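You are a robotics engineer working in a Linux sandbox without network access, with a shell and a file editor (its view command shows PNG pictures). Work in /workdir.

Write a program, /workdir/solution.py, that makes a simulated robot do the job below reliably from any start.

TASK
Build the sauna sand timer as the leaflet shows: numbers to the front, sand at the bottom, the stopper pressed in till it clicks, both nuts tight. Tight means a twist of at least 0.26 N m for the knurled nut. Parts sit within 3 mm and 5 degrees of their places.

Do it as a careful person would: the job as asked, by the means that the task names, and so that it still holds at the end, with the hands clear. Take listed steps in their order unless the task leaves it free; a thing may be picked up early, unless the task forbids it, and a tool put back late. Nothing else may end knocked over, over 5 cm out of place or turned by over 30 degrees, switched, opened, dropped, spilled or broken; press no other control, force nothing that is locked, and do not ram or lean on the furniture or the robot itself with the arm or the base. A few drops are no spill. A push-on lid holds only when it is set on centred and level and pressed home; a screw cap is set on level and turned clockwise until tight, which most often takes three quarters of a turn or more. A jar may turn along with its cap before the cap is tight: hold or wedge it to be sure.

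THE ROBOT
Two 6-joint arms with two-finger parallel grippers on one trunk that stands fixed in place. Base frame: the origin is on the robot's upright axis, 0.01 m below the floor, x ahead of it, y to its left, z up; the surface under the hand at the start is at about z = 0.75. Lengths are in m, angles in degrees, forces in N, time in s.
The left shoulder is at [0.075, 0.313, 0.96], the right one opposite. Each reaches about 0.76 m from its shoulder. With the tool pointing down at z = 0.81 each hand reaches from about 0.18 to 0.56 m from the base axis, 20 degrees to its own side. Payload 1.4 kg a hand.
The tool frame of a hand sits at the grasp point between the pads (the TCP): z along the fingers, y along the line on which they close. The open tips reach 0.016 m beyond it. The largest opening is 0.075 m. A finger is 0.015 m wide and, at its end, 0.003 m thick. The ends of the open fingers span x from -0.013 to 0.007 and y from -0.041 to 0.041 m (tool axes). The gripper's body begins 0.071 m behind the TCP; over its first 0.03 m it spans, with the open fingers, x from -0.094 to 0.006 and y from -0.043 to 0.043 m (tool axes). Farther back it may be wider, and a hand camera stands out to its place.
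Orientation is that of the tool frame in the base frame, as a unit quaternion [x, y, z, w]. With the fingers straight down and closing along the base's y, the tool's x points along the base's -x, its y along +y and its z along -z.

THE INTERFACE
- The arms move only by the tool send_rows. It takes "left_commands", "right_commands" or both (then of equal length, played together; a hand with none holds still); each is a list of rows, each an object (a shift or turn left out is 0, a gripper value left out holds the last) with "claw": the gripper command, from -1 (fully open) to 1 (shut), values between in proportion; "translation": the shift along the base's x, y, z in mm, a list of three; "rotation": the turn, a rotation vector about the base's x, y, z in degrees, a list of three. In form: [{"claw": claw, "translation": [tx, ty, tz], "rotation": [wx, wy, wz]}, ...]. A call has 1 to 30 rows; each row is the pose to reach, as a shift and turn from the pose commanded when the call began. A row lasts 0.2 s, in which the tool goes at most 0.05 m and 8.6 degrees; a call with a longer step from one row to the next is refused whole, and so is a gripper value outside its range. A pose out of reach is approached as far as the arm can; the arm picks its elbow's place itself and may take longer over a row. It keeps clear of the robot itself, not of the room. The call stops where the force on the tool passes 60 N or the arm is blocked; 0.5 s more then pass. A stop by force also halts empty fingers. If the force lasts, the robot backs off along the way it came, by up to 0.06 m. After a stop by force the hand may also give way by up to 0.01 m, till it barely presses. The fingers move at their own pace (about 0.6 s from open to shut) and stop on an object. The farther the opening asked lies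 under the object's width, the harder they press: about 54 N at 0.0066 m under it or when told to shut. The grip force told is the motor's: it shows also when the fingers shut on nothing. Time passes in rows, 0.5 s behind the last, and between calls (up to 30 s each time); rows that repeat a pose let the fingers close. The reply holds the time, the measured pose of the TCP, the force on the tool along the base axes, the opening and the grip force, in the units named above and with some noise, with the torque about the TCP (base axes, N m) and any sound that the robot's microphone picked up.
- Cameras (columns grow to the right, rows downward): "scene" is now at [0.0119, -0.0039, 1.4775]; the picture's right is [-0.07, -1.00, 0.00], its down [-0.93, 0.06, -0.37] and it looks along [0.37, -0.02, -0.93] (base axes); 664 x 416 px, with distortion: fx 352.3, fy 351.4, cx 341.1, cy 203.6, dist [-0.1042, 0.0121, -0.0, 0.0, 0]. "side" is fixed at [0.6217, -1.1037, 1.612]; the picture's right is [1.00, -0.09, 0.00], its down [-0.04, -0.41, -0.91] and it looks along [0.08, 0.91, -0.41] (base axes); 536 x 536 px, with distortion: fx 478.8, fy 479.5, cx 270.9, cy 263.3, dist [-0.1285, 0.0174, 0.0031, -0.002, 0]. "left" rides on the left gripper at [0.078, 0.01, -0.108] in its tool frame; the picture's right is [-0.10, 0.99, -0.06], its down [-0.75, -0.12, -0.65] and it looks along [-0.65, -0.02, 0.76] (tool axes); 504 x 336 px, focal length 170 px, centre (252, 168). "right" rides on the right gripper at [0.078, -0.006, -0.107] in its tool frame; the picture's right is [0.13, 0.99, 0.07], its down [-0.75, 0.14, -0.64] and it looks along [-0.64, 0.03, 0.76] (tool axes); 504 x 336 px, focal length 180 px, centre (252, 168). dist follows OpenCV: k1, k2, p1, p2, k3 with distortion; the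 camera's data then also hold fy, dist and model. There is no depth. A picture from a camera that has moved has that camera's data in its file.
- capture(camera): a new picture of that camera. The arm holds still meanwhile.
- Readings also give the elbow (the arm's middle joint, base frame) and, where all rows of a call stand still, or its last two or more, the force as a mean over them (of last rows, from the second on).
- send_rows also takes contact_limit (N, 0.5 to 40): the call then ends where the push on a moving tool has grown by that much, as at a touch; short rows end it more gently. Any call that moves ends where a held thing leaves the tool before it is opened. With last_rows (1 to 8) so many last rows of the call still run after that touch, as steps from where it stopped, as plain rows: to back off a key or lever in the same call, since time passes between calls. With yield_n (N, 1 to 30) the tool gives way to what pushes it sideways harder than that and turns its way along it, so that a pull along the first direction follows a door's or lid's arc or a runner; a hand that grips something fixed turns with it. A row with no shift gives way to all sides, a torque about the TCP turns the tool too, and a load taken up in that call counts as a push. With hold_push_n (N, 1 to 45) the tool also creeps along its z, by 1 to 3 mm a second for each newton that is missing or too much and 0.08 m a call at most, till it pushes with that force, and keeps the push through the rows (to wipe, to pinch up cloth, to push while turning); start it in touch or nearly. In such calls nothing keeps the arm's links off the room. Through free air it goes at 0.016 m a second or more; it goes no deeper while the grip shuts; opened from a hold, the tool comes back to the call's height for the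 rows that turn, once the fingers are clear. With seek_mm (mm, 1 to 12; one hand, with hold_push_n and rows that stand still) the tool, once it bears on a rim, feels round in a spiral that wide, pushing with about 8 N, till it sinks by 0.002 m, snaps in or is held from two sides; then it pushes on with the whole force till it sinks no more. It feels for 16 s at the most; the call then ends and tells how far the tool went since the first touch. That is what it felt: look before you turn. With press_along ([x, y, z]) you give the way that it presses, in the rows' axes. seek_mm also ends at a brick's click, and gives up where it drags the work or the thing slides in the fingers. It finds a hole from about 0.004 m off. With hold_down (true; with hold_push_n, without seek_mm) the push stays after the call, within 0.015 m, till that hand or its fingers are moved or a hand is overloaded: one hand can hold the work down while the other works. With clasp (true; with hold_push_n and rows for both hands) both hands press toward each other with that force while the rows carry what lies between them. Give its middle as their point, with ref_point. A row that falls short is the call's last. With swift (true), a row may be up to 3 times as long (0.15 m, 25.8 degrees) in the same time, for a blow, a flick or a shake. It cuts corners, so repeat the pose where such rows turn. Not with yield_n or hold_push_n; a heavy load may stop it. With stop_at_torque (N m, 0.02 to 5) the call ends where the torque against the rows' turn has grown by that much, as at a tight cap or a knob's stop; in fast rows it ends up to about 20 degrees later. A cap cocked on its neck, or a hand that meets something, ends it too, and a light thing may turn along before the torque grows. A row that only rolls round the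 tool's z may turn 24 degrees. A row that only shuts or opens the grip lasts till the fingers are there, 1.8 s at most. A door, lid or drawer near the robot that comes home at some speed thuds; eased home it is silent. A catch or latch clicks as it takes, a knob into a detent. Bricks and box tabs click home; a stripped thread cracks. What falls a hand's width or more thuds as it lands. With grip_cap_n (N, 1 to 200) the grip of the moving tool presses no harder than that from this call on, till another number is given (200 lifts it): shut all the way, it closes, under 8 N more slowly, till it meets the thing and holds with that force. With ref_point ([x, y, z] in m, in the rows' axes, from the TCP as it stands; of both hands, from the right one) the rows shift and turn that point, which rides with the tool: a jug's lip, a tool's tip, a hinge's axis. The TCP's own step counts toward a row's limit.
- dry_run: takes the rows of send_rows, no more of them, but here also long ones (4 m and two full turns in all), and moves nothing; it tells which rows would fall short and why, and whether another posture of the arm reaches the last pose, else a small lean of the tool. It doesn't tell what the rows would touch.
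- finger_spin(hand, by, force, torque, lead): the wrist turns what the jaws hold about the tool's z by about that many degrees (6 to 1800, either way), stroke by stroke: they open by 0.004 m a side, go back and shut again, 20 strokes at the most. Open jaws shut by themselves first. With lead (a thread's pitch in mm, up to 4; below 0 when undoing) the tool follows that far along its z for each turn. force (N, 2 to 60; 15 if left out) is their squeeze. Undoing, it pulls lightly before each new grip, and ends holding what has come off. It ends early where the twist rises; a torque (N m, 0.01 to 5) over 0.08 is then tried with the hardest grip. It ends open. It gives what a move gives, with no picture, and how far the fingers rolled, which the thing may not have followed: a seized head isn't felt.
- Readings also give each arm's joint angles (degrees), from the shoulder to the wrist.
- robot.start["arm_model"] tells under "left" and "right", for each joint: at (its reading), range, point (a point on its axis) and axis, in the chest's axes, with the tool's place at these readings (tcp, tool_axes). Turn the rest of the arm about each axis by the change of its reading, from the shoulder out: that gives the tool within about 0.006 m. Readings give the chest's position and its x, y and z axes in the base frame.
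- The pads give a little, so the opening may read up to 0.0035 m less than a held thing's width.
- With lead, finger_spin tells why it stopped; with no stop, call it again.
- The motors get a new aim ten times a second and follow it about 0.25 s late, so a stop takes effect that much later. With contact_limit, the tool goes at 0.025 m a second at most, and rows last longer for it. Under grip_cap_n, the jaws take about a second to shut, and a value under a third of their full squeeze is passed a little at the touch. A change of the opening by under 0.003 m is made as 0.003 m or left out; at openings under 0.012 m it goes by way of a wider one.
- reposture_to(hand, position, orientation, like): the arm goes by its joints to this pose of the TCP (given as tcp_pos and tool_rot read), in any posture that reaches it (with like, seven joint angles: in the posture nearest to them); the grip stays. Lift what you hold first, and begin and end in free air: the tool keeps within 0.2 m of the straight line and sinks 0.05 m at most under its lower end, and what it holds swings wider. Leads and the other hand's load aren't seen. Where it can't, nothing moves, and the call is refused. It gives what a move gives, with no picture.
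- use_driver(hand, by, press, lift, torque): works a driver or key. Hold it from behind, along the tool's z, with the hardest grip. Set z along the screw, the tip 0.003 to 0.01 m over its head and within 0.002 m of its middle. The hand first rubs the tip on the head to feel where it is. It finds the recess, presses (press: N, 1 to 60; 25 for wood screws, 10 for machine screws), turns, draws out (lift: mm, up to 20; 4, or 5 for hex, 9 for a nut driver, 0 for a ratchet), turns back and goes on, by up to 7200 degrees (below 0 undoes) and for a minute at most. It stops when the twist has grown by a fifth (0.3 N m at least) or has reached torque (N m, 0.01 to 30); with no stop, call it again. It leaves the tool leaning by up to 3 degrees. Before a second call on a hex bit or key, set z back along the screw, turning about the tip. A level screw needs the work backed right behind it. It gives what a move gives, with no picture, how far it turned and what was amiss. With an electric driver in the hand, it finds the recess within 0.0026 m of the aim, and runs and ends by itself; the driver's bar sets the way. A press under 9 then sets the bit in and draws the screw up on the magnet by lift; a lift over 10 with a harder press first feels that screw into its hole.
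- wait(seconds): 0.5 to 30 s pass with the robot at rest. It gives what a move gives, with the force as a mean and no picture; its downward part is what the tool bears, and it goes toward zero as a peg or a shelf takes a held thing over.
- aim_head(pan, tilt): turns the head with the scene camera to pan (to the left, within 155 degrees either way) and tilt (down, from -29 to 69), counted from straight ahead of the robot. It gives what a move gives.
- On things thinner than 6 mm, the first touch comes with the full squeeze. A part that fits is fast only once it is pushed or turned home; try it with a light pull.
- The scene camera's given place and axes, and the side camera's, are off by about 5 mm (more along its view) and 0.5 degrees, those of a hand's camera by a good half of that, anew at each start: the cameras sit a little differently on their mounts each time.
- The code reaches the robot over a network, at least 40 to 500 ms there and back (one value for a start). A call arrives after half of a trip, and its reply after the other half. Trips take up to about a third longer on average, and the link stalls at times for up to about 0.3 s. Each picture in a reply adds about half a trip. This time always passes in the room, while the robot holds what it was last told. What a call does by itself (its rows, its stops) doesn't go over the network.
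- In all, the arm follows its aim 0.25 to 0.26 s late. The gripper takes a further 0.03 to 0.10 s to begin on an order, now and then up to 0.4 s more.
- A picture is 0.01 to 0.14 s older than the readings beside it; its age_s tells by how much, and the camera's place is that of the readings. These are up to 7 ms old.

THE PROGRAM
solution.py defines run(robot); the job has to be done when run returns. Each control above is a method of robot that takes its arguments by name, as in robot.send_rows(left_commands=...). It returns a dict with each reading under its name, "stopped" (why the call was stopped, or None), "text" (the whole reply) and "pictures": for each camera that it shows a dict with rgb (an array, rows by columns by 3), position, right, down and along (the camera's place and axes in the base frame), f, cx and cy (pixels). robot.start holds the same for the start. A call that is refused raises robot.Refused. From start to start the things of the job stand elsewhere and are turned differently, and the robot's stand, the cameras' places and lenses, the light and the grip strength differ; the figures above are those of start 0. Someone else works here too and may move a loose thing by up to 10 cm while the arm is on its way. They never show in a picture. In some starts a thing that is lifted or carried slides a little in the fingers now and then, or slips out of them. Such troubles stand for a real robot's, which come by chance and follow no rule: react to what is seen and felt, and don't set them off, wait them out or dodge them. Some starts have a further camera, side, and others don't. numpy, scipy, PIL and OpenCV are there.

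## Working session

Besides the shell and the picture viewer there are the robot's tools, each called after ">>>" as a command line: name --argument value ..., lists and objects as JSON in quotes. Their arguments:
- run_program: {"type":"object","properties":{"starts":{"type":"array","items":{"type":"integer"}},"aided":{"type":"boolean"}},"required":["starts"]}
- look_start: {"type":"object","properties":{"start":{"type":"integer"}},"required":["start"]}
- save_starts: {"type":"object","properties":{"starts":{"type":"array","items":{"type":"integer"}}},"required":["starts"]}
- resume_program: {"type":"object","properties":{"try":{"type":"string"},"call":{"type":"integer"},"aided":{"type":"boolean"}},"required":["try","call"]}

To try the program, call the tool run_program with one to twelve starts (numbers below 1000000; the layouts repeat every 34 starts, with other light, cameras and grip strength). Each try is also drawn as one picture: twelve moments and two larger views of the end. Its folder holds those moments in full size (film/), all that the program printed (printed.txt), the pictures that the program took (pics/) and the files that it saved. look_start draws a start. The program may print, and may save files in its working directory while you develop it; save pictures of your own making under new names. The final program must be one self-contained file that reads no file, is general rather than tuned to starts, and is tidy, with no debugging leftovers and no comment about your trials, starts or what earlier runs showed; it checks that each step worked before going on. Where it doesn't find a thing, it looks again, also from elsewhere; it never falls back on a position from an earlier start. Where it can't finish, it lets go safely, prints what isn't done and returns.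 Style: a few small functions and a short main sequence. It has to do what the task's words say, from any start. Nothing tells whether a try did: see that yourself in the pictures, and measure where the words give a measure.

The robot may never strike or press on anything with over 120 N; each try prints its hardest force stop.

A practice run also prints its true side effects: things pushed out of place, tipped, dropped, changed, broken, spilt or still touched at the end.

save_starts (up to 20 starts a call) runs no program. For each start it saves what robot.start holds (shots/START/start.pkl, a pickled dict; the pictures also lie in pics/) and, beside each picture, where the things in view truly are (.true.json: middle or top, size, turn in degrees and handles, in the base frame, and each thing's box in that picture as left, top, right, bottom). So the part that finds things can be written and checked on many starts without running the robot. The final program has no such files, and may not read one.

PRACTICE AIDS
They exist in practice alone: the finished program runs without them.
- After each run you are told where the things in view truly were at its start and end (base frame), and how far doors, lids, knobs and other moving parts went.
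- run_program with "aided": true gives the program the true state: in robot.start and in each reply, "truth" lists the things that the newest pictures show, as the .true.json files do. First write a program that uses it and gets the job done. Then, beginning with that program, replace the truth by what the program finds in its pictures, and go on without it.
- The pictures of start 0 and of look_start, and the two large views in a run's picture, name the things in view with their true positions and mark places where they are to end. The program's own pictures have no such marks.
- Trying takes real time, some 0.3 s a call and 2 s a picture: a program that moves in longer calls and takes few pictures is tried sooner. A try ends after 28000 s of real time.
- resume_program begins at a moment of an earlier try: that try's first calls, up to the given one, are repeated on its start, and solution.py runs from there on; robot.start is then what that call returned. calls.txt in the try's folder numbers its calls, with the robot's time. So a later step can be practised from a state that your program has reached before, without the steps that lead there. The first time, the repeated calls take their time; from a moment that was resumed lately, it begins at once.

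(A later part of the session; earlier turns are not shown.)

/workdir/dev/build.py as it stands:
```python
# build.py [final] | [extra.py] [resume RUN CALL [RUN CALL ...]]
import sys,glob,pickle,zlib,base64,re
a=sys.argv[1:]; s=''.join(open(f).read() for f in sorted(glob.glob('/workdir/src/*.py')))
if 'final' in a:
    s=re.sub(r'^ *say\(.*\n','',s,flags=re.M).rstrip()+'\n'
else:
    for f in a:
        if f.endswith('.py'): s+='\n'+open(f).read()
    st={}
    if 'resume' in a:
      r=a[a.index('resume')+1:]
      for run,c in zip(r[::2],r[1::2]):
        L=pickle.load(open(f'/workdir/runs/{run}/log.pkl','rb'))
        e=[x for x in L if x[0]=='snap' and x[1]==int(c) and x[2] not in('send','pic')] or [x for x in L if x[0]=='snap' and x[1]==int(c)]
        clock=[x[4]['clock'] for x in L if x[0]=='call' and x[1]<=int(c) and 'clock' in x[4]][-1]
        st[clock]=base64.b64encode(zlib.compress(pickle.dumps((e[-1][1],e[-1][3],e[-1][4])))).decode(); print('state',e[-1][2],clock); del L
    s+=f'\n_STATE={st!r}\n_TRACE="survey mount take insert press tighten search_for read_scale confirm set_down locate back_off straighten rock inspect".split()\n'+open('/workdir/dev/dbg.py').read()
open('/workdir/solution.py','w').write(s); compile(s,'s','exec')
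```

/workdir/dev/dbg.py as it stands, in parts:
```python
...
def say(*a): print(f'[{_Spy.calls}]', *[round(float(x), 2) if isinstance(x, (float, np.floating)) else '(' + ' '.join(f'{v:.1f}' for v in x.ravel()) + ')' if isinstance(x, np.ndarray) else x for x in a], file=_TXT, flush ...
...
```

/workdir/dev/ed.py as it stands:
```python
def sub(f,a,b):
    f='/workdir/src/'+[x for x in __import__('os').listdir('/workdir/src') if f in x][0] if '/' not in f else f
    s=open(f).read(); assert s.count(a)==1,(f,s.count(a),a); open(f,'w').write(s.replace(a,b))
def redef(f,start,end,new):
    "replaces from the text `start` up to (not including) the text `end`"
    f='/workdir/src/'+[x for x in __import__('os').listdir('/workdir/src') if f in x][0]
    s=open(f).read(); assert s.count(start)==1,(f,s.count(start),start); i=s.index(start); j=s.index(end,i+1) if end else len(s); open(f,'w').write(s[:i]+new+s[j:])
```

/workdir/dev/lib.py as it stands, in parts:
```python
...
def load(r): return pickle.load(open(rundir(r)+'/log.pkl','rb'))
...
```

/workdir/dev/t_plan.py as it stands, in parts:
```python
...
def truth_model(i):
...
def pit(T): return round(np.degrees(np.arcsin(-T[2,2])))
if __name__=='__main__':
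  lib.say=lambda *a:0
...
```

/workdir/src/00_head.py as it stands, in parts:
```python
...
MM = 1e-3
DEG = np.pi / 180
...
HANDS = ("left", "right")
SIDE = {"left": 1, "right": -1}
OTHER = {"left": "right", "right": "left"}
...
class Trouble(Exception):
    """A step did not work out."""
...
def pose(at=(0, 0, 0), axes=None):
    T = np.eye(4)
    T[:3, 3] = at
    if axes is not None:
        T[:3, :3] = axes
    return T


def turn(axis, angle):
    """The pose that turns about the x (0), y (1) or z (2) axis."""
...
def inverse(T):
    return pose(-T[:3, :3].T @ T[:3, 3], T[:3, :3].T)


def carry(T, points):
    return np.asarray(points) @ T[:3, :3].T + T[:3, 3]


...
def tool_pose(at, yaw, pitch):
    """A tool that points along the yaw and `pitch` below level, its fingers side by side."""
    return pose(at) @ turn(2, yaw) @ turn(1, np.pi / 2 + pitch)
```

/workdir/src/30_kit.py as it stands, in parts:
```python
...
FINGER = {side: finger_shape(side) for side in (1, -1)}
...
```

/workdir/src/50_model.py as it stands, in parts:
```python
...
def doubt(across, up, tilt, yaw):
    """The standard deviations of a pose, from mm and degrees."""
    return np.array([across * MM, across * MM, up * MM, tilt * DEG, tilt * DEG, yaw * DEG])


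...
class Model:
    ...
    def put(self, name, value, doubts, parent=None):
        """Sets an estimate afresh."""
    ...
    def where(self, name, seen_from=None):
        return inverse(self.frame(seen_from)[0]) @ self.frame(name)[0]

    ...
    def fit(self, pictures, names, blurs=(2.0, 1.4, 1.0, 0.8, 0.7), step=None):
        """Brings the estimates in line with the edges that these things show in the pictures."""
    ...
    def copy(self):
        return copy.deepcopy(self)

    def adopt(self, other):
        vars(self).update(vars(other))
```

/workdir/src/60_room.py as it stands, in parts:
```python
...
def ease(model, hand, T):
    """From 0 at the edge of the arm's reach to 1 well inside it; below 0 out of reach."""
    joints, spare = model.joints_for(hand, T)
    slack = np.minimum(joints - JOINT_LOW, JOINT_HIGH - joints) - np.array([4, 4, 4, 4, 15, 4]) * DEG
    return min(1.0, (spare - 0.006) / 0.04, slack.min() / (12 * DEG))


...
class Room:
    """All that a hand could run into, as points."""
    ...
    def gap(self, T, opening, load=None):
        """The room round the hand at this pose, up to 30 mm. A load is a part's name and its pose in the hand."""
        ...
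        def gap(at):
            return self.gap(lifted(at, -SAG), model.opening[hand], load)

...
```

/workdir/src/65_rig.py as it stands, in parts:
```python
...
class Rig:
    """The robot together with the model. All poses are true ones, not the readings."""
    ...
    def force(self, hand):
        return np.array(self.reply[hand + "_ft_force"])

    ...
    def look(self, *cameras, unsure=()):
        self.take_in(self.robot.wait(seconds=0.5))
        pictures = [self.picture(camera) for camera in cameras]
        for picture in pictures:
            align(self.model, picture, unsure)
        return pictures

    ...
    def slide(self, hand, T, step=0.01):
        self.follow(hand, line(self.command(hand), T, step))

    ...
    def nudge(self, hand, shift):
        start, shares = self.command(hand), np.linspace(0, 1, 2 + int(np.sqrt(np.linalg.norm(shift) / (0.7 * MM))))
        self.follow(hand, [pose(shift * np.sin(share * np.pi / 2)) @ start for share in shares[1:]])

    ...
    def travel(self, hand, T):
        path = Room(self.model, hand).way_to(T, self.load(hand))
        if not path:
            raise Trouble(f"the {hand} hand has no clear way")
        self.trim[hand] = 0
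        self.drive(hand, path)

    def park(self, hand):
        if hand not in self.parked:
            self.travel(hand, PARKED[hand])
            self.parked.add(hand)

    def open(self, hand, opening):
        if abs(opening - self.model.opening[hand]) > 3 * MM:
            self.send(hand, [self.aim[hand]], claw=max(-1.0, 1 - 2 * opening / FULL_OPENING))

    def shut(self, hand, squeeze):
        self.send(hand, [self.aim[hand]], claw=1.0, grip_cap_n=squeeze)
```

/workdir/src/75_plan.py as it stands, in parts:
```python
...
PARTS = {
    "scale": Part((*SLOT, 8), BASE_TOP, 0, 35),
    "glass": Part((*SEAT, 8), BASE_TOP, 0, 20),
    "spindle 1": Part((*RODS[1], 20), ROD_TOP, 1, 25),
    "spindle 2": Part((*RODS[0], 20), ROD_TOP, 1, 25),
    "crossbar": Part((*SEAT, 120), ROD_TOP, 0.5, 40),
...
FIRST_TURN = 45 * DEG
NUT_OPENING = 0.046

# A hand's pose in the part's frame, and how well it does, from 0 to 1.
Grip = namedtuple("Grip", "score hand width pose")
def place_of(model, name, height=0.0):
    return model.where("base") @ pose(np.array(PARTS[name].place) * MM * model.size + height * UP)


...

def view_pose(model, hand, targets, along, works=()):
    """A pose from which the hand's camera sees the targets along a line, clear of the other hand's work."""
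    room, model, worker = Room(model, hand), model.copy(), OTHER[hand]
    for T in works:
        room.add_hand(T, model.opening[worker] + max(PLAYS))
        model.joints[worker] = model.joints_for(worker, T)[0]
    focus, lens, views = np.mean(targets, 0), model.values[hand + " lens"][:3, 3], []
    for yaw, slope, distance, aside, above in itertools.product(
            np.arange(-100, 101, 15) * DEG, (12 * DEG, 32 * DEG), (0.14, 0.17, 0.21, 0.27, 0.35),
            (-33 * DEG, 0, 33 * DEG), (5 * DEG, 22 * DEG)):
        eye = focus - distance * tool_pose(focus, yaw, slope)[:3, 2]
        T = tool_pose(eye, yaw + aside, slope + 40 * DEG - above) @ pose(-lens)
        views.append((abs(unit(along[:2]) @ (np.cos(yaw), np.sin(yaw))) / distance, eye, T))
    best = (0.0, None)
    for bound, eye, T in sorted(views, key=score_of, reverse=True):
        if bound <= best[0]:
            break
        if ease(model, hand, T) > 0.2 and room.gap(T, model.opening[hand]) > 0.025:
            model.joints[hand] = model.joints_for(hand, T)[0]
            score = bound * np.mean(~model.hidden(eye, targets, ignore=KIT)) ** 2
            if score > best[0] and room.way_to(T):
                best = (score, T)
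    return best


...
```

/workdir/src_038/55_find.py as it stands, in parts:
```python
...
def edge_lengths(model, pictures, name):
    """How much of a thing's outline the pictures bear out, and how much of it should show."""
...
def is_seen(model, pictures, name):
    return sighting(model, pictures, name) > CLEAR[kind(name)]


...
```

```bash
cd /workdir; grep -v -e locate -e confirm -e sight -e settle runs/041_start1/log.txt | cut -c1-130; grep -v -e locate -e confirm -e sight -e '^ ' runs/042_start28/log.txt | cut -c1-130
```

```text
[243] TRUE scale [0.577, -0.045, 0.802] 6
[243] > take crossbar
[243] grip crossbar right 0.59 0.59 17.59 52.0
[254] width 17.59 13.3 36.0
[257] held (-0.1 -1.7 0.5) (0.3 -0.0 -0.0) at (239.4 61.5 -85.6)
[257] HELD [([0.63, -0.282, 0.782], 1, -85.0)] 13.3
[260] HELD [([0.626, -0.282, 0.783], 1, -85.0)] 13.3
[263] HELD [([0.625, -0.282, 0.78], 1, -85.0)] 13.3
[266] HELD [([0.625, -0.282, 0.782], 0, -85.0)] 13.0
[270] > take crossbar
[270] grip crossbar right 0.3 0.3 44.97 71.06
[281] width 44.97 44.6 36.7
[284] held (-0.2 -1.5 0.1) (-0.3 -0.1 0.8) at (238.2 58.0 -87.4)
[284] HELD [([0.628, -0.281, 0.78], 2, -86.0)] 44.6
[287] HELD [([0.626, -0.281, 0.783], 2, -86.0)] 44.6
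[290] HELD [([0.626, -0.281, 0.784], 1, -86.0)] 44.6
[293] HELD [([0.626, -0.281, 0.783], 1, -86.0)] 44.6
[296] > take crossbar
[296] grip crossbar right 0.68 0.68 45.0 64.76
[309] width 45.0 44.3 32.0
[312] held (-0.3 -1.6 0.1) (-0.1 -0.3 -0.4) at (239.7 56.6 -88.0)
[312] HELD [([0.627, -0.283, 0.78], 2, -85.0)] 44.3
[315] HELD [([0.625, -0.283, 0.782], 2, -85.0)] 44.3
[318] HELD [([0.624, -0.283, 0.782], 2, -85.0)] 44.3
[321] HELD [([0.626, -0.283, 0.783], 2, -85.0)] 44.3
[321] > mount crossbar 14.1 min
[321] spin 0.76
[321] > insert crossbar
[323] view 1.89
[330] held (-0.3 -1.7 -0.0) (0.2 -0.3 -0.2) at (-1.3 -0.4 37.2)
[336] held (-0.3 -1.7 -0.0) (0.2 -0.3 -0.2) at (-0.8 -0.4 30.7)
[337] tap (0.0 0.0 0.0) (-0.2 -0.7 -0.5) (-0.0 -0.0 0.0) (0.2 0.8 0.0)
[337]    lower (0.2 0.7 -21.8) 4.89 (0.2 0.8 0.0)
[338]    lower (0.0 0.2 -18.3) 5.37 (-0.4 -1.5 -0.2)
[339]    lower (-0.3 0.1 -7.7) 6.86 (-1.4 -0.6 0.4)
[340]    lower (-1.0 -0.2 -1.6) 8.56 (0.2 -0.1 0.7)
[341]    lower (-1.2 -0.3 -0.2) 9.16 (-0.2 0.2 -0.1)
[346] placed True (-0.4 -2.2 120.0) (0.2 -0.1) base (-0.5 33.1 0.0)
[346] cpu 10
[633] view left 4.72
[636] view right 4.72
[640] TRUE scale [0.47, -0.017, 0.814] 4
[641] > rock
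[641] rock right 1 3 74.0 (9.5 -0.4 0.0)
[649]    settle (1.8 -0.9 -2.3) (-0.3 -0.1 -0.4) (0.1 -0.4 0.1 0.1 -0.4 -0.2)
[650]    settle (1.2 0.9 0.2) (-0.1 -0.2 0.0) (0.0 -0.5 0.5 0.0 -0.5 -0.2)
[650]  tilt -2.22 (0.2 0.3 0.3) [([0.454, -0.016, 0.826], 0), ([0.47, -0.017, 0.814], 4)]
[651]  tilt -1.76 (-4.0 -2.1 -0.8) [([0.454, -0.016, 0.826], 0), ([0.47, -0.017, 0.814], 4)]
[652]  tilt -0.59 (-3.4 -2.2 -1.0) [([0.454, -0.016, 0.826], 0), ([0.47, -0.017, 0.814], 4)]
[653]  tilt -0.24 (-3.1 -1.4 -1.1) [([0.454, -0.016, 0.826], 0), ([0.47, -0.017, 0.814], 4)]
[654]  tilt 0.79 (-3.3 -1.7 -0.7) [([0.455, -0.016, 0.826], 1), ([0.471, -0.017, 0.814], 3)]
[655]  tilt 2.31 (-3.7 -2.0 -1.0) [([0.457, -0.016, 0.827], 2), ([0.477, -0.017, 0.814], 4)]
[656]  tilt 2.9 (-3.1 -2.1 0.0) [([0.458, -0.016, 0.827], 3), ([0.481, -0.017, 0.814], 9)]
[657] AFTER 1 3 [([0.454, -0.016, 0.826], 0), ([0.478, -0.017, 0.814], 6)]
[657] LEAN (np.float64(4.720802226360693), 6)
[657] view left 3.67
[659] view right 4.72
[663] TRUE scale [0.478, -0.017, 0.814] 6
[664] > rock
[664] rock right 1 9 74.0 (9.5 -0.4 0.0)
[672]    settle (2.4 -0.8 -1.5) (-0.6 -0.5 -0.4) (-0.0 -0.4 0.3 0.1 -0.8 -0.2)
[673]    settle (0.7 0.1 -0.2) (0.2 0.4 -0.0) (0.1 -0.6 0.6 -0.1 -0.5 -0.1)
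[673]  tilt -2.41 (-0.3 -0.7 0.8) [([0.454, -0.016, 0.826], 0), ([0.478, -0.017, 0.814], 6)]
[674]  tilt -1.25 (-3.2 -2.6 -0.8) [([0.454, -0.016, 0.826], 0), ([0.478, -0.017, 0.814], 6)]
[675]  tilt -0.56 (-3.4 -1.2 -0.9) [([0.454, -0.016, 0.826], 0), ([0.478, -0.017, 0.814], 6)]
[676]  tilt 3.1 (-3.9 -0.7 -0.2) [([0.459, -0.016, 0.827], 3), ([0.481, -0.017, 0.814], 9)]
[677]  tilt 5.78 (-3.9 -1.6 -0.2) [([0.462, -0.016, 0.829], 6), ([0.484, -0.017, 0.814], 12)]
[678]  tilt 8.83 (-5.1 -3.2 -1.6) [([0.465, -0.016, 0.83], 9), ([0.487, -0.018, 0.814], 15)]
[680] AFTER 1 9 [([0.454, -0.016, 0.826], 0), ([0.478, -0.017, 0.814], 6)]
[680] LEAN (np.float64(4.720968654244828), 6)
[680] > rock
[680] rock right 1 12 74.0 (9.5 -0.4 0.0)
[685]    settle (2.2 -0.1 -1.4) (-0.3 -0.2 -0.4) (0.0 -0.5 0.6 -0.1 -0.4 -0.2)
[686]    settle (-0.3 -0.8 -1.3) (-0.2 -0.1 -0.2) (0.0 -0.5 0.3 0.1 -0.5 -0.3)
[686]  tilt -2.97 (-0.2 -0.7 1.1) [([0.454, -0.016, 0.826], 0), ([0.478, -0.017, 0.814], 6)]
[687]  tilt -1.57 (-2.1 -1.0 -0.2) [([0.454, -0.016, 0.826], 0), ([0.478, -0.017, 0.814], 6)]
[688]  tilt -0.55 (-3.1 -1.2 -0.9) [([0.454, -0.016, 0.826], 0), ([0.478, -0.017, 0.814], 6)]
[689]  tilt 3.0 (-3.3 -1.2 0.1) [([0.458, -0.016, 0.827], 4), ([0.481, -0.017, 0.814], 9)]
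[690]  tilt 6.83 (-3.2 -0.7 -1.3) [([0.463, -0.016, 0.829], 7), ([0.485, -0.017, 0.814], 13)]
[691]  tilt 11.0 (-3.6 -2.2 -0.2) [([0.468, -0.016, 0.83], 12), ([0.489, -0.018, 0.814], 18)]
[692]  tilt 11.59 (-3.6 -1.1 -1.1) [([0.469, -0.016, 0.831], 12), ([0.489, -0.018, 0.814], 18)]
[693]  tilt 12.18 (-3.7 -2.0 -1.8) [([0.47, -0.016, 0.831], 13), ([0.49, -0.018, 0.814], 19)]
[695] AFTER 1 12 [([0.464, -0.016, 0.829], 8), ([0.485, -0.017, 0.814], 14)]
[695] LEAN (np.float64(1.7234058299318136), 14)
[695] view left 3.67
[696] view right 4.72
[700] TRUE scale [0.485, -0.017, 0.814] 14
[701] > rock
[701] rock right -1 3 66.0 (-10.0 0.4 0.0)
[707]    settle (11.5 -1.5 14.1) (-0.0 -2.8 -1.0) (0.2 0.4 1.7 -0.1 -1.6 -0.0)
[708]    settle (8.4 -0.8 14.0) (0.7 -2.5 -0.2) (0.5 1.2 1.9 0.4 -2.0 0.2)
[709]    settle (5.2 0.0 13.9) (0.8 -1.8 -0.2) (0.6 2.0 2.1 0.6 -2.2 0.3)
[710]    settle (-7.1 0.7 13.4) (0.2 0.8 0.1) (0.4 2.6 3.1 -1.3 -1.9 0.1)
[710] ! rock the right hand is held back
[710] Traceback (most recent call last):
<run_path>.Trouble: the right hand is held back

[710] cpu 11
```

```bash
cd /workdir/dev; export OMP_NUM_THREADS=1 OPENBLAS_NUM_THREADS=1; for r in 040_start1 040_start28; do sed -n '/> insert scale/,/> mount glass/p' ../runs/$r/log.txt | grep -v -e locate -e confirm -e sight -e settle | cut -c1-120 | tail -n 19; done; cat tr.py
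```

```text
[87] tap (0.0 0.0 0.0) (1.7 0.6 3.2) (0.7 -0.7 0.0) (-0.8 -1.1 0.8)
[88] tap (-0.4 0.4 0.0) (0.9 2.0 3.3) (0.7 -0.5 -0.1) (-1.0 -0.5 0.3)
[89] tap (0.1 -0.8 0.0) (1.1 0.3 3.1) (0.5 -0.4 0.0) (-1.7 -1.3 1.9)
[90] tap (0.6 0.8 0.0) (2.1 1.7 3.2) (0.6 -0.5 0.1) (-0.8 -0.3 2.2)
[91] tap (-1.1 -0.2 0.0) (1.3 0.4 3.4) (0.6 -0.5 0.1) (-0.9 0.2 0.5)
[92] tap (1.0 -0.7 0.0) (2.4 1.3 3.3) (0.7 -0.5 -0.2) (0.1 -0.6 2.0)
[96] held (0.1 -0.1 -1.7) (-1.2 0.3 -0.1) at (-0.8 2.7 21.2)
[100] held (0.3 -0.2 -1.7) (-1.2 0.3 -0.1) at (0.5 -0.6 14.9)
[101] tap (-0.0 0.0 0.0) (0.0 -0.9 1.2) (-0.1 -0.3 -0.3) (-2.0 -1.6 2.0)
[101]    lower (-0.0 0.9 -9.9) 2.36 (-2.0 -1.6 2.0)
[102] STUCK (1.0 -0.5 9.7) (-2.6 -1.3 2.8)
[103] tap (-0.3 -0.5 0.0) (-0.7 0.2 -0.5) (0.3 -0.2 -0.2) (0.0 -0.6 0.9)
[103]    lower (0.7 -0.2 -8.2) 0.63 (0.0 -0.6 0.9)
[104]    lower (0.7 -0.2 -3.9) 0.24 (-0.1 -0.8 0.1)
[105]    lower (0.4 -0.3 -0.7) 0.83 (-0.6 -1.3 1.6)
[110] TRUE scale [0.577, -0.045, 0.802] 6
[111] SHIFTED scale (-0.4 1.0 2.2) (-5.3 -1.1 1.7)
[111] placed True (0.7 21.1 7.2) (-0.4 5.6) base (-0.8 34.9 0.0)
[111] > mount glass 5.0 min
[36] > insert scale
[38] view 3.67
[43] SHIFTED scale (-7.4 -0.5 8.4) (2.6 -5.1 1.6)
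[43] held (-3.5 -0.6 2.4) (2.7 -2.0 1.6) at (0.2 6.0 18.8)
[47] held (-4.0 -0.4 2.7) (1.8 -2.6 1.1) at (-0.3 0.1 15.7)
[48] tap (0.0 0.0 0.0) (1.1 -0.0 0.7) (0.2 -0.2 -0.2) (0.7 0.6 1.3)
[48]    lower (-1.1 0.0 -9.2) 9.47 (0.7 0.6 1.3)
[49]    lower (-1.0 0.2 -4.7) 8.87 (0.5 -0.5 0.9)
[50]    lower (-1.3 0.4 -1.2) 9.97 (-1.1 -0.4 3.4)
[55] TRUE scale [0.472, -0.016, 0.814] 2
[56] placed True (0.6 19.9 7.9) (-0.4 -1.6) base (-0.1 31.9 0.0)
[56] > mount glass 2.2 min
# tr.py RUN first last thing hand
from lib import *
r,a,b,n,h=sys.argv[1:6]
for e in load(r):
    if e[0]=='call' and int(a)<=e[1]<=int(b):
        t=[x for x in e[4].get('truth') or [] if n in x['name']]
        if e[2]=='capture': print(e[1],e[3]['camera'],*[(x['centre'],x['yaw'],x['tilt'],x['foot_top_z']) for x in t])
        elif h!='-': print(e[1],e[2],*[e[4][h+k] for k in ('_gripper_width','_ft_force','_tcp_pos')])
```

```bash
cd /workdir/dev; export OMP_NUM_THREADS=1 OPENBLAS_NUM_THREADS=1; cat show.py; python - <<'E'
from lib import *
for r,a,b in(('040_start1',103,110),('040_start28',48,55)):
  for e in load(r):
    if e[0]=='call' and a<=e[1]<=b and e[2]!='capture':
        h='right' if r[-1]=='1' else 'left'
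        print(e[1],[(x['centre'],x['yaw'],x['tilt'],x['foot_top_z']) for x in e[4]['truth'] if x['name'] in('minute scale',)],[(x['centre'],x['yaw'],x['tilt']) for x in e[4]['truth'] if x['name'] in('timer base',)],e[4][h+'_gripper_width'],e[4][h+'_ft_force'],e[4][h+'_tcp_pos'])
E
python show.py 042_start28 636 663
```

```text
# show.py RUN first last [thing[:z_mm] zoom] [raw]  -> pics/b.png
from lib import *
a=[x for x in sys.argv[1:] if x not in('raw','both')]; L=load(a[0]); ims=[];lab=[]
for c,pic,s,tr in views(L):
    if int(a[1])<=c<=int(a[2]):
        m=model_of(s); p=pic()
        for names in ([['mat'],m.things()] if 'both' in sys.argv else [['mat']] if 'raw' in sys.argv else [m.things()]):
            if len(a)>3:
                n,*z=a[3].split(':'); at=np.array([float(x) for x in (['0','0']+z)[-3:]])*MM if z else KIT[n].middle
                ims.append(draw(m,p,names,float(a[4]),(carry(m.where(n),at*m.size),(360,360))))
            else: ims.append(cv2.resize(draw(m,p,names,1.4),(705,470)))
            lab.append(f'{c} {p.camera}')
mont(ims,4 if len(a)>3 else 2,'/workdir/pics/b.png',lab)
103 [([0.572, -0.045, 0.81], -84.0, 1, [0.758, 0.862])] [([0.553, -0.047, 0.814], -85.0, 0)] 0.0484 [0.0, -0.6, 0.9] [0.5612, -0.0416, 0.8614]
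104 [([0.572, -0.045, 0.806], -84.0, 1, [0.754, 0.858])] [([0.553, -0.047, 0.814], -85.0, 0)] 0.0484 [-0.1, -0.8, 0.1] [0.5614, -0.0419, 0.857]
105 [([0.572, -0.045, 0.803], -84.0, 1, [0.75, 0.855])] [([0.553, -0.047, 0.814], -85.0, 0)] 0.0484 [-0.6, -1.3, 1.6] [0.5614, -0.0416, 0.8537]
106 [([0.573, -0.045, 0.803], -87.0, 1, [0.751, 0.855])] [([0.553, -0.047, 0.814], -85.0, 0)] 0.0484 [-3.3, -2.7, 3.3] [0.562, -0.0408, 0.854]
107 [([0.577, -0.045, 0.802], -85.0, 5, [0.75, 0.854])] [([0.553, -0.047, 0.814], -85.0, 0)] 0.0642 [-1.1, -0.3, 0.9] [0.5621, -0.0421, 0.855]
108 [([0.577, -0.045, 0.802], -85.0, 6, [0.75, 0.854])] [([0.553, -0.047, 0.814], -85.0, 0)] 0.0642 [0.4, 0.1, -0.8] [0.5626, -0.0425, 0.901]
109 [([0.577, -0.045, 0.802], -85.0, 6, [0.75, 0.854])] [([0.553, -0.047, 0.814], -85.0, 0)] 0.0642 [-0.3, 0.3, -0.7] [0.5626, -0.0424, 0.9012]
48 [([0.474, -0.016, 0.822], -94.0, 1, [0.772, 0.873])] [([0.455, -0.015, 0.826], -93.0, 0)] 0.047 [0.7, 0.6, 1.3] [0.4735, -0.0122, 0.8622]
49 [([0.474, -0.016, 0.818], -94.0, 1, [0.767, 0.869])] [([0.455, -0.015, 0.826], -93.0, 0)] 0.047 [0.5, -0.5, 0.9] [0.4733, -0.0124, 0.8576]
50 [([0.474, -0.016, 0.814], -94.0, 1, [0.763, 0.865])] [([0.455, -0.015, 0.826], -93.0, 0)] 0.047 [-1.1, -0.4, 3.4] [0.4736, -0.0124, 0.854]
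51 [([0.474, -0.016, 0.814], -94.0, 1, [0.763, 0.865])] [([0.455, -0.015, 0.826], -93.0, 0)] 0.047 [-1.9, -2.2, 3.4] [0.4747, -0.0108, 0.8535]
52 [([0.472, -0.016, 0.814], -94.0, 2, [0.763, 0.865])] [([0.455, -0.015, 0.826], -93.0, 0)] 0.055 [1.0, -0.7, -0.1] [0.4733, -0.0128, 0.8524]
53 [([0.472, -0.016, 0.814], -94.0, 2, [0.763, 0.865])] [([0.455, -0.015, 0.826], -93.0, 0)] 0.055 [-0.3, 0.8, -0.4] [0.4713, -0.0117, 0.8929]
54 [([0.472, -0.016, 0.814], -94.0, 2, [0.763, 0.865])] [([0.455, -0.015, 0.826], -93.0, 0)] 0.055 [-0.6, -0.6, -1.0] [0.4713, -0.0117, 0.8928]
```

View /workdir/dev/pics/b.png

```text
The path /workdir/dev/pics/b.png does not exist. Please provide a valid path.
```

View /workdir/pics/b.png

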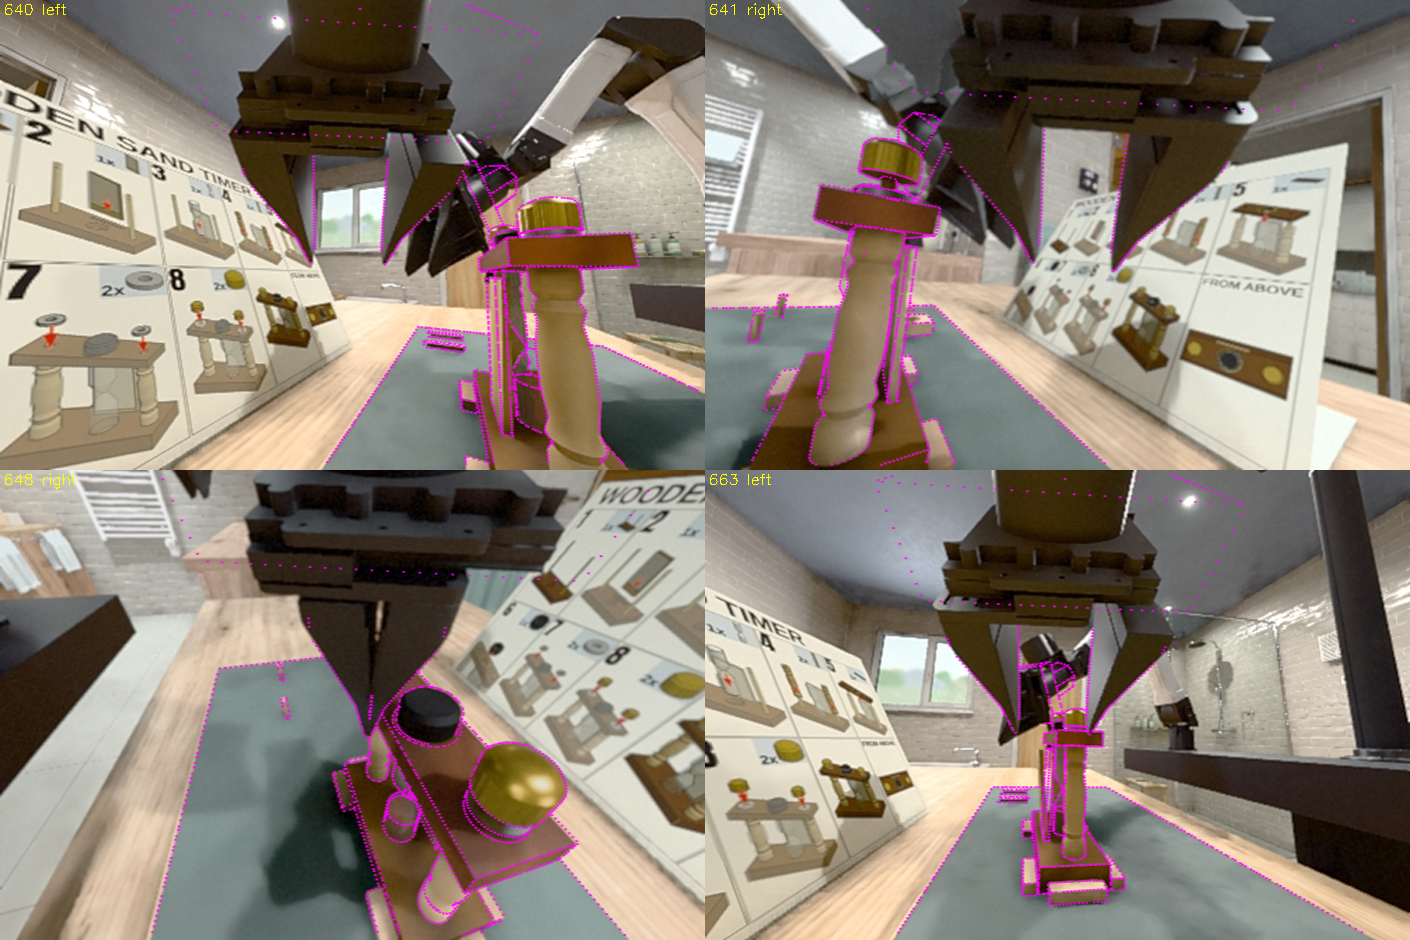

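```bash
cd /workdir/dev; export OMP_NUM_THREADS=1 OPENBLAS_NUM_THREADS=1; cat > t_prod.py <<'E'
from t_plan import *
def assembled(i,upto=99):
    m=truth_model(i)
    for n in list(PARTS)[:upto]: m.put(n,pose(np.array(PARTS[n].place)*MM*m.size),doubt(1,1,1,1),'base')
    return m
if __name__=='__main__':
  for i in map(int,sys.argv[2:]):
    m=assembled(i); way=int(sys.argv[1]); P=m.where('scale'); out=[]
    for hand in HANDS:
        room=Room(m,hand,ignore=(*HANDS,'scale')); s=SIDE[hand]
        for h,yaw,pitch,roll,x in itertools.product((95,75,55,35) if way<0 else (95,75),range(50,101,7) if way>0 else range(-20,50,8),(0,15,30,45),(0,45,90,-45,-90),(17,21)):
            T=P@tool_pose(np.array((-s*x,0,h))*MM*m.size,(90-yaw*s)*DEG,pitch*DEG)@turn(2,roll*s*DEG)@pose((-.001,0,-.014))
            c=np.vstack([carry(inverse(P)@T,FINGER[k].cloud) for k in (1,-1)]); c=c[(abs(c[:,0])<.026*m.size)&(c[:,2]<.106*m.size)]
            T=pose(P[:3,1]*way*(.0024-(c[:,1]*way).min()))@T
            e=min(ease(m,hand,T),ease(m,hand,pose(P[:3,1]*way*.02)@T))
            if e>0: out.append((min(e*.008,room.gap(T,0)),hand[0],h,yaw,pitch,roll,x))
    out.sort(reverse=True); print(i,P[:2,3].round(2),*[f'{o[0]*1000:.1f}{o[1:]}'.replace(' ','') for o in out[:2]],'| r0',*[f'{o[0]*1000:.1f}{o[1:]}'.replace(' ','') for o in out if o[5]==0][:1],flush=True)
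E
python t_prod.py -1 28 1 2 22 & python t_prod.py 1 0 1 2 4 5 6 7 13 14 16 22 25 28 32; wait
```

```text
0 [0.51 0.1 ] 6.9('r',75,78,0,-90,21) 6.6('r',75,78,0,-90,17) | r0 -3.7('l',95,99,45,0,17)
1 [ 0.57 -0.04] 6.8('l',75,78,0,-90,21) 6.5('l',75,78,0,-90,17) | r0 -4.0('l',95,99,15,0,21)
2 [0.46 0.22] 6.2('l',75,99,45,-90,21) 6.2('l',75,99,45,-90,17) | r0 -3.4('l',95,99,45,0,17)
28 [ 0.47 -0.02] 2.2('l',55,28,15,90,21) 1.9('r',55,28,15,90,21) | r0 -4.5('r',95,12,45,0,21)
4 [0.56 0.03] 4.1('l',75,78,0,-90,17) 3.8('l',75,78,0,-90,21) | r0 -6.5('r',95,85,30,0,17)
5 [0.55 0.02] 3.7('r',75,78,0,-90,17) 3.6('l',75,78,0,-90,17) | r0 -7.0('r',95,85,30,0,17)
1 [ 0.57 -0.04] 3.3('l',55,36,15,90,17) 3.3('r',55,36,15,90,17) | r0 -4.8('r',95,28,45,0,17)
6 [ 0.58 -0.03] 4.7('l',75,78,0,-90,21) 4.4('l',75,78,0,-90,17) | r0 -3.6('l',95,99,15,0,21)
7 [ 0.58 -0.03] 6.3('l',75,78,0,-90,21) 6.0('l',75,78,0,-90,17) | r0 -6.9('l',95,85,30,0,17)
13 [0.46 0.14] 7.9('l',75,99,30,-90,21) 7.2('l',75,99,30,-90,17) | r0 -3.4('l',95,99,45,0,17)
2 [0.46 0.22] 3.2('r',55,36,15,90,17) 2.4('r',55,28,15,90,21) | r0 -4.8('l',95,12,45,0,21)
14 [ 0.56 -0.05] 5.6('l',75,78,0,-90,21) 5.5('l',75,78,0,-90,17) | r0 -3.7('l',95,99,15,0,21)
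16 [ 0.47 -0.12] 8.0('r',75,99,30,-90,21) 6.7('r',75,99,30,-90,17) | r0 -3.8('r',95,99,45,0,17)
22 [ 0.6  -0.08] 2.2('r',75,78,0,-90,17) 1.9('r',75,78,0,-90,21) | r0 -7.4('r',95,92,15,0,21)
22 [ 0.6  -0.08] 3.5('l',55,36,15,90,17) 3.3('r',55,36,15,90,17) | r0 -5.0('l',95,28,45,0,17)
25 [0.56 0.02] 8.0('r',75,85,0,-90,17) 7.9('r',75,85,0,-90,21) | r0 -3.7('r',95,99,15,0,21)
28 [ 0.47 -0.02] 5.6('r',75,99,30,-90,21) 5.6('r',75,99,30,-90,17) | r0 -3.2('l',95,99,45,0,17)
32 [ 0.56 -0.04] 6.5('r',75,78,0,-90,21) 6.5('r',75,78,0,-90,17) | r0 -4.6('r',95,99,15,0,17)
```

```bash
cd /workdir/dev; export OMP_NUM_THREADS=1 OPENBLAS_NUM_THREADS=1; python - <<'E'
from ed import *
sub('plan','def view_pose','''def prodding_pose(model, way):
    """A hand, and the pose from the scale's place in which its shut fingers touch the back (1) or the front (-1)."""
    place, options = place_of(model, "scale"), []
    for hand, side in SIDE.items():
        room = Room(model, hand, ignore=(*HANDS, "scale"))
        for height, yaw, pitch in itertools.product((55, 75), range(18, 103, 6), (0, 15, 30, 45)):
            T = tool_pose(np.array((-19 * side, 0, height)) * MM * model.size, (90 - yaw * side) * DEG, pitch * DEG)
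            T = T @ turn(2, -way * side * np.pi / 2) @ pose((0, 0, -0.014))
            x, y, _ = carry(T, FINGER[1].cloud).T
            T = pose((0, way * (2.4 * MM - min(way * y[np.abs(x) < 0.026 * model.size])), 0)) @ T
            reach = min(ease(model, hand, place @ pose((0, way * back, 0)) @ T) for back in (0, STAND_OFF[way]))
            options.append((min(reach, 0.2 + room.gap(place @ T, 0) / 0.008), hand, T))
    score, hand, T = max(options, key=score_of)
    say('prod', score, hand, T[:3, 2], T[:3, 3] / MM)
    if score <= 0:
        raise Trouble("no finger reaches the scale")
    return hand, T


def view_pose''')
sub('plan','NUT_OPENING = 0.046\n','NUT_OPENING = 0.046\nSTAND_OFF = {1: 0.025, -1: 0.06}\n')
open('/workdir/src/87_scale.py','w').write('''# ---------------------------------------------------------------- keeping the scale upright

UPRIGHT = 2.5 * DEG


def lean_of_scale(rig, cameras):
    """Looks how far the scale leans back in its slot, which is wider than it."""
    model, pictures, trials = rig.model, rig.look(*cameras, unsure=["scale"]), []
    place = inverse(model.where("base")) @ place_of(model, "scale")
    for lean in np.linspace(-6, 6, 7) * DEG:
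        trial = model.copy()
        trial.put("scale", place @ turn(0, lean), doubt(0.4, 0.3, 1.5, 0.5) * (1, 1, 1, 1, 0.1, 1), "base")
        trial.fit(pictures, ["scale"])
        trials.append((edge_lengths(trial, pictures, "scale")[0], trial))
    say('leans', *[f'{t.values["scale"][1, 2] / DEG:.1f}:{s:.0f}' for s, t in trials])
    model.adopt(max(trials, key=score_of)[1])
    if not is_seen(model, pictures, "scale"):
        raise Trouble("the scale can't be seen in its slot")
    return model.values["scale"][1, 2]


def prod_scale(rig, way):
    """Pushes the scale from behind (1) or from the front (-1) till it stands. Gives the lean that is left."""
    model, (hand, touch) = rig.model, prodding_pose(rig.model, way)

    def goal(distance):
        return place_of(model, "scale") @ pose((0, way * distance, 0)) @ touch

    rig.park(OTHER[hand])
    rig.shut(hand, 20)
    rig.travel(hand, goal(STAND_OFF[way]))
    for distance in np.array([20, 12, 7, 4, 2, 0.5, -1, -2.5, -4]) * MM:
        if way * lean_of_scale(rig, [hand]) < 1 * DEG:
            break
        rig.nudge(hand, (goal(distance) - model.where(hand))[:3, 3] * 0.8)
        say(' prod', distance / MM, (inverse(place_of(model, "scale")) @ model.where(hand) - touch)[:3, 3] / MM, rig.force(hand))
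    rig.slide(hand, goal(STAND_OFF[way] + 0.004), 0.004)
    return lean_of_scale(rig, [hand])


''')
E
cat > m3.py <<'E'
MINUTES = 14
def run(robot):
    rig = Rig(robot); model = rig.model
    way = -1 if model.parents['crossbar'] == 'base' else 1
    for i in range(3):
        lean = prod_scale(rig, way)
        say('LEFT', lean / DEG, (time.time() - _T0) / 60)
        if abs(lean) < UPRIGHT: break
        way = int(np.sign(lean))
    for hand in HANDS: rig.park(hand)
    rig.look('scene')
E
python build.py m3.py resume 040_start1 238 040_start28 633
```

```text
state mount crossbar 531.6
state tighten nut 2 1562.9
```

>>> resume_program --try "040_start1" --call 238 --aided true

```text
start 1: the program ran to its end; ended at 546 s after 3 calls; force stops 0; side effects: none; picture: runs/043_start1/film.png
truly, at the start (base frame, m): minute scale middle [0.584, 0.251, 0.796], turned 95.0 degrees; sand glass middle [0.593, 0.144, 0.801], turned -163.0 degrees; spindle middle [0.456, 0.214, 0.791], turned 103.0 degrees; spindle middle [0.471, 0.124, 0.791], turned -25.0 degrees; timer crossbar middle [0.635, -0.281, 0.757], turned -85.0 degrees; timer washer middle [0.542, -0.286, 0.752], turned -71.0 degrees; timer washer middle [0.548, -0.353, 0.752], turned 90.0 degrees; rubber stopper middle [0.485, -0.227, 0.753], turned -138.0 degrees; knurled nut middle [0.458, -0.275, 0.751], turned 154.0 degrees; knurled nut middle [0.459, -0.386, 0.751], turned 35.0 degrees
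truly, at the end (base frame, m): minute scale middle [0.578, -0.053, 0.814], turned -59.0 degrees; sand glass middle [0.595, -0.095, 0.783], turned -119.0 degrees; spindle middle [0.535, -0.024, 0.82], turned -177.0 degrees; spindle middle [0.591, -0.118, 0.82], turned 21.0 degrees; timer crossbar middle [0.635, -0.281, 0.757], turned -85.0 degrees; timer washer middle [0.542, -0.286, 0.752], turned -71.0 degrees; timer washer middle [0.548, -0.353, 0.752], turned 90.0 degrees; rubber stopper middle [0.485, -0.227, 0.753], turned -138.0 degrees; knurled nut middle [0.458, -0.275, 0.751], turned 154.0 degrees; knurled nut middle [0.459, -0.386, 0.751], turned 35.0 degrees; timer base middle [0.566, -0.069, 0.823], turned -59.0 degrees; sand timer kit board middle [0.521, -0.05, 0.751], turned -85.0 degrees; timer leaflet middle [0.855, 0.002, 0.863], turned -103.0 degrees
d
    raise Trouble(self.reply["stopped"] or f"the {hand} hand fell short")
<run_path>.Trouble: stopped in row 18 (left hand): the held thing left the tool; the commanded pose is now the measured one
```

>>> resume_program --try "040_start28" --call 633 --aided true

```text
start 28: the program ran to its end; ended at 1724 s after 81 calls; force stops 0; side effects: none; picture: runs/044_start28/film.png
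truly, at the start (base frame, m): minute scale middle [0.522, 0.269, 0.808], turned -91.0 degrees; sand glass middle [0.517, 0.164, 0.813], turned -154.0 degrees; spindle middle [0.4, 0.273, 0.804], turned -122.0 degrees; spindle middle [0.384, 0.189, 0.804], turned -145.0 degrees; timer crossbar middle [0.499, -0.237, 0.77], turned 105.0 degrees; timer washer middle [0.414, -0.243, 0.766], turned -67.0 degrees; timer washer middle [0.41, -0.308, 0.766], turned 87.0 degrees; rubber stopper middle [0.353, -0.109, 0.767], turned 134.0 degrees; knurled nut middle [0.34, -0.256, 0.764], turned -21.0 degrees; knurled nut middle [0.306, -0.313, 0.764], turned -179.0 degrees; timer base middle [0.455, -0.015, 0.826], turned -93.0 degrees; sand timer kit board middle [0.423, -0.014, 0.764], turned -93.0 degrees
truly, at the end (base frame, m): minute scale middle [0.473, -0.017, 0.814], turned -93.0 degrees; sand glass middle [0.452, -0.016, 0.819], turned -139.0 degrees; spindle middle [0.454, 0.038, 0.823], turned -153.0 degrees; spindle middle [0.449, -0.069, 0.823], turned -175.0 degrees; timer crossbar middle [0.451, -0.015, 0.877], turned -93.0 degrees; timer washer middle [0.449, -0.069, 0.886], turned 113.0 degrees; rubber stopper middle [0.451, -0.015, 0.887], turned 133.0 degrees; knurled nut middle [0.449, -0.069, 0.905], turned 9.0 degrees; knurled nut middle [0.454, 0.038, 0.897], turned -123.0 degrees
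```

```bash
cd /workdir; cat runs/043_start1/log.txt runs/044_start28/log.txt | cut -c1-130
```

```text
[238] prod 0.68 left (0.9 0.2 -0.3) (-31.8 7.7 76.9)
[241] TEXT ['stopped in row 18 (left hand): the held thing left the tool; the commanded pose is now the measured one']
[241] Traceback (most recent call last):
  File "solution.py", line 1946, in run
    try: _run(_Spy(robot))
         ~~~~^^^^^^^^^^^^^
  File "solution.py", line 1882, in run
    lean = prod_scale(rig, way)
  File "solution.py", line 1866, in prod_scale
    rig.travel(hand, goal(STAND_OFF[way]))
    ~~~~~~~~~~^^^^^^^^^^^^^^^^^^^^^^^^^^^^
  File "solution.py", line 1148, in travel
    self.drive(hand, path)
    ~~~~~~~~~~^^^^^^^^^^^^
  File "solution.py", line 1088, in drive
    self.send(hand, [arm_frames(hand, joints)[0] for joints in path], **options)
    ~~~~~~~~~^^^^^^^^^^^^^^^^^^^^^^^^^^^^^^^^^^^^^^^^^^^^^^^^^^^^^^^^^^^^^^^^^^^
  File "solution.py", line 1920, in _s
    snap('send'); return _send(self, *a, **k)
                         ~~~~~^^^^^^^^^^^^^^^
  File "solution.py", line 1084, in send
    raise Trouble(self.reply["stopped"] or f"the {hand} hand fell short")
<run_path>.Trouble: stopped in row 18 (left hand): the held thing left the tool; the commanded pose is now the measured one

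[241] cpu 2
[633] prod 0.42 left (0.4 0.9 -0.3) (-23.7 -17.7 56.2)
[638] TRUE scale [0.47, -0.017, 0.814] 4
[638] leans 10.4:4 2.4:11 -0.6:30 -0.6:30 -2.6:37 -4.3:41 -4.1:41
[639]  prod 20.0 (2.1 -33.4 2.7) (-0.6 -0.4 0.8)
[641] leans 8.5:5 8.2:5 -2.9:19 -3.3:20 -3.6:22 -3.8:22 -3.9:23
[642]  prod 12.0 (0.2 -16.8 0.2) (-0.2 0.0 1.6)
[644] leans 6.3:5 6.0:5 5.9:6 -3.3:13 -3.4:12 -3.6:12 -4.0:13
[645]  prod 7.0 (-0.2 -9.5 0.6) (-1.0 0.6 1.2)
[647] leans 5.9:7 5.2:6 4.9:5 -3.2:11 -3.4:11 -3.5:11 -3.7:11
[648]  prod 4.0 (-0.8 -5.3 0.0) (-0.4 0.5 0.2)
[650] TRUE scale [0.472, -0.017, 0.814] 2
[650] leans 5.0:6 4.7:6 4.5:6 -1.7:9 -1.8:9 -2.0:8 -2.1:8
[651]  prod 2.0 (0.4 -2.5 -0.1) (-0.5 0.0 1.5)
[653] TRUE scale [0.474, -0.017, 0.814] 0
[653] leans 6.0:8 4.4:6 0.8:9 0.7:9 0.5:9 0.3:8 -7.0:2
[654] TEXT ['the left forearm leant on something, up to 7 N']
[656] TRUE scale [0.47, -0.017, 0.814] 4
[656] leans 10.7:4 2.9:6 -0.2:21 -0.3:21 -4.2:37 -4.4:37 -4.5:37
[656] LEFT -4.44 0.95
[656] prod 0.42 left (0.4 0.9 -0.3) (-23.7 -17.7 56.2)
[660] leans 10.8:4 2.9:6 -2.6:34 -0.3:21 -4.3:37 -4.4:37 -4.5:37
[661]  prod 20.0 (1.8 -35.3 -1.9) (-0.1 0.0 -0.7)
[663] leans 8.9:5 8.4:5 -3.0:24 -3.6:26 -3.7:25 -3.8:25 -3.7:25
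[664]  prod 12.0 (0.5 -15.8 0.9) (0.4 0.4 -1.3)
[666] leans 6.4:6 6.2:5 5.8:5 -3.2:13 -3.4:12 -3.5:12 -4.3:13
[667]  prod 7.0 (1.6 -8.8 2.7) (0.1 0.0 -1.4)
[669] leans 5.9:4 5.6:4 5.2:3 -3.4:11 -3.6:11 -3.6:11 -3.8:12
[670]  prod 4.0 (-0.1 -4.8 3.4) (-0.4 0.8 0.8)
[672] TRUE scale [0.472, -0.017, 0.814] 2
[672] leans 5.6:4 5.1:4 4.9:3 -1.7:9 -1.8:9 -2.0:9 -2.1:9
[673]  prod 2.0 (-0.0 -3.2 2.4) (-1.2 1.0 2.2)
[675] TRUE scale [0.478, -0.017, 0.814] 6
[675] leans 5.5:9 5.4:9 5.4:9 4.7:7 -1.2:-3 -6.8:0 -8.0:4
[678] leans 5.4:19 5.2:19 5.1:19 -0.0:10 -1.0:16 -1.6:17 -2.6:16
[678] LEFT 5.41 1.78
[678] prod 0.91 right (-0.9 0.2 -0.3) (31.4 8.1 56.2)
[686] leans 5.9:15 2.8:6 2.8:6 0.0:0 -2.2:1 -4.5:2 -6.2:5
[687]  prod 20.0 (2.2 18.6 -7.7) (1.1 -1.3 0.6)
[689] leans 5.7:21 5.7:20 0.2:8 0.1:8 0.0:8 -4.8:6 -6.2:6
[690]  prod 12.0 (0.5 11.2 -7.5) (1.2 0.7 -1.0)
[692] leans 5.4:24 5.3:24 5.0:24 0.4:-2 -3.2:7 -3.7:7 -4.4:18
[693]  prod 7.0 (-0.4 7.3 1.0) (2.3 0.0 -2.0)
[695] leans 5.4:23 5.4:23 5.0:23 4.8:22 -5.0:3 -5.6:11 -5.7:12
[696]  prod 4.0 (0.2 5.6 0.1) (1.5 0.1 -1.1)
[698] leans 5.4:23 5.3:23 5.2:23 4.6:22 -1.6:-4 -6.2:12 -5.8:7
[699]  prod 2.0 (-0.7 1.5 0.5) (1.1 -0.2 -0.8)
[701] TRUE scale [0.475, -0.017, 0.814] 3
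[701] leans 7.3:6 2.6:24 2.6:24 2.5:24 2.3:23 -4.1:5 -4.3:6
[702]  prod 0.5 (-0.4 0.4 -0.1) (1.2 0.4 0.0)
[704] TRUE scale [0.474, -0.017, 0.814] 2
[704] leans 7.2:8 1.9:24 1.8:24 1.7:24 1.5:24 -3.6:6 -4.4:7
[705]  prod -1.0 (-0.1 -0.7 -0.2) (1.5 0.9 -0.6)
[707] TRUE scale [0.473, -0.017, 0.814] 0
[707] leans 7.5:6 4.7:6 -0.0:25 -0.1:25 -0.2:25 -3.6:9 -4.0:9
[710] leans 6.3:0 4.4:2 3.6:10 -0.1:22 -0.2:22 -4.5:-4 -6.4:3
[710] LEFT -0.11 3.01
[714] cpu 16
```

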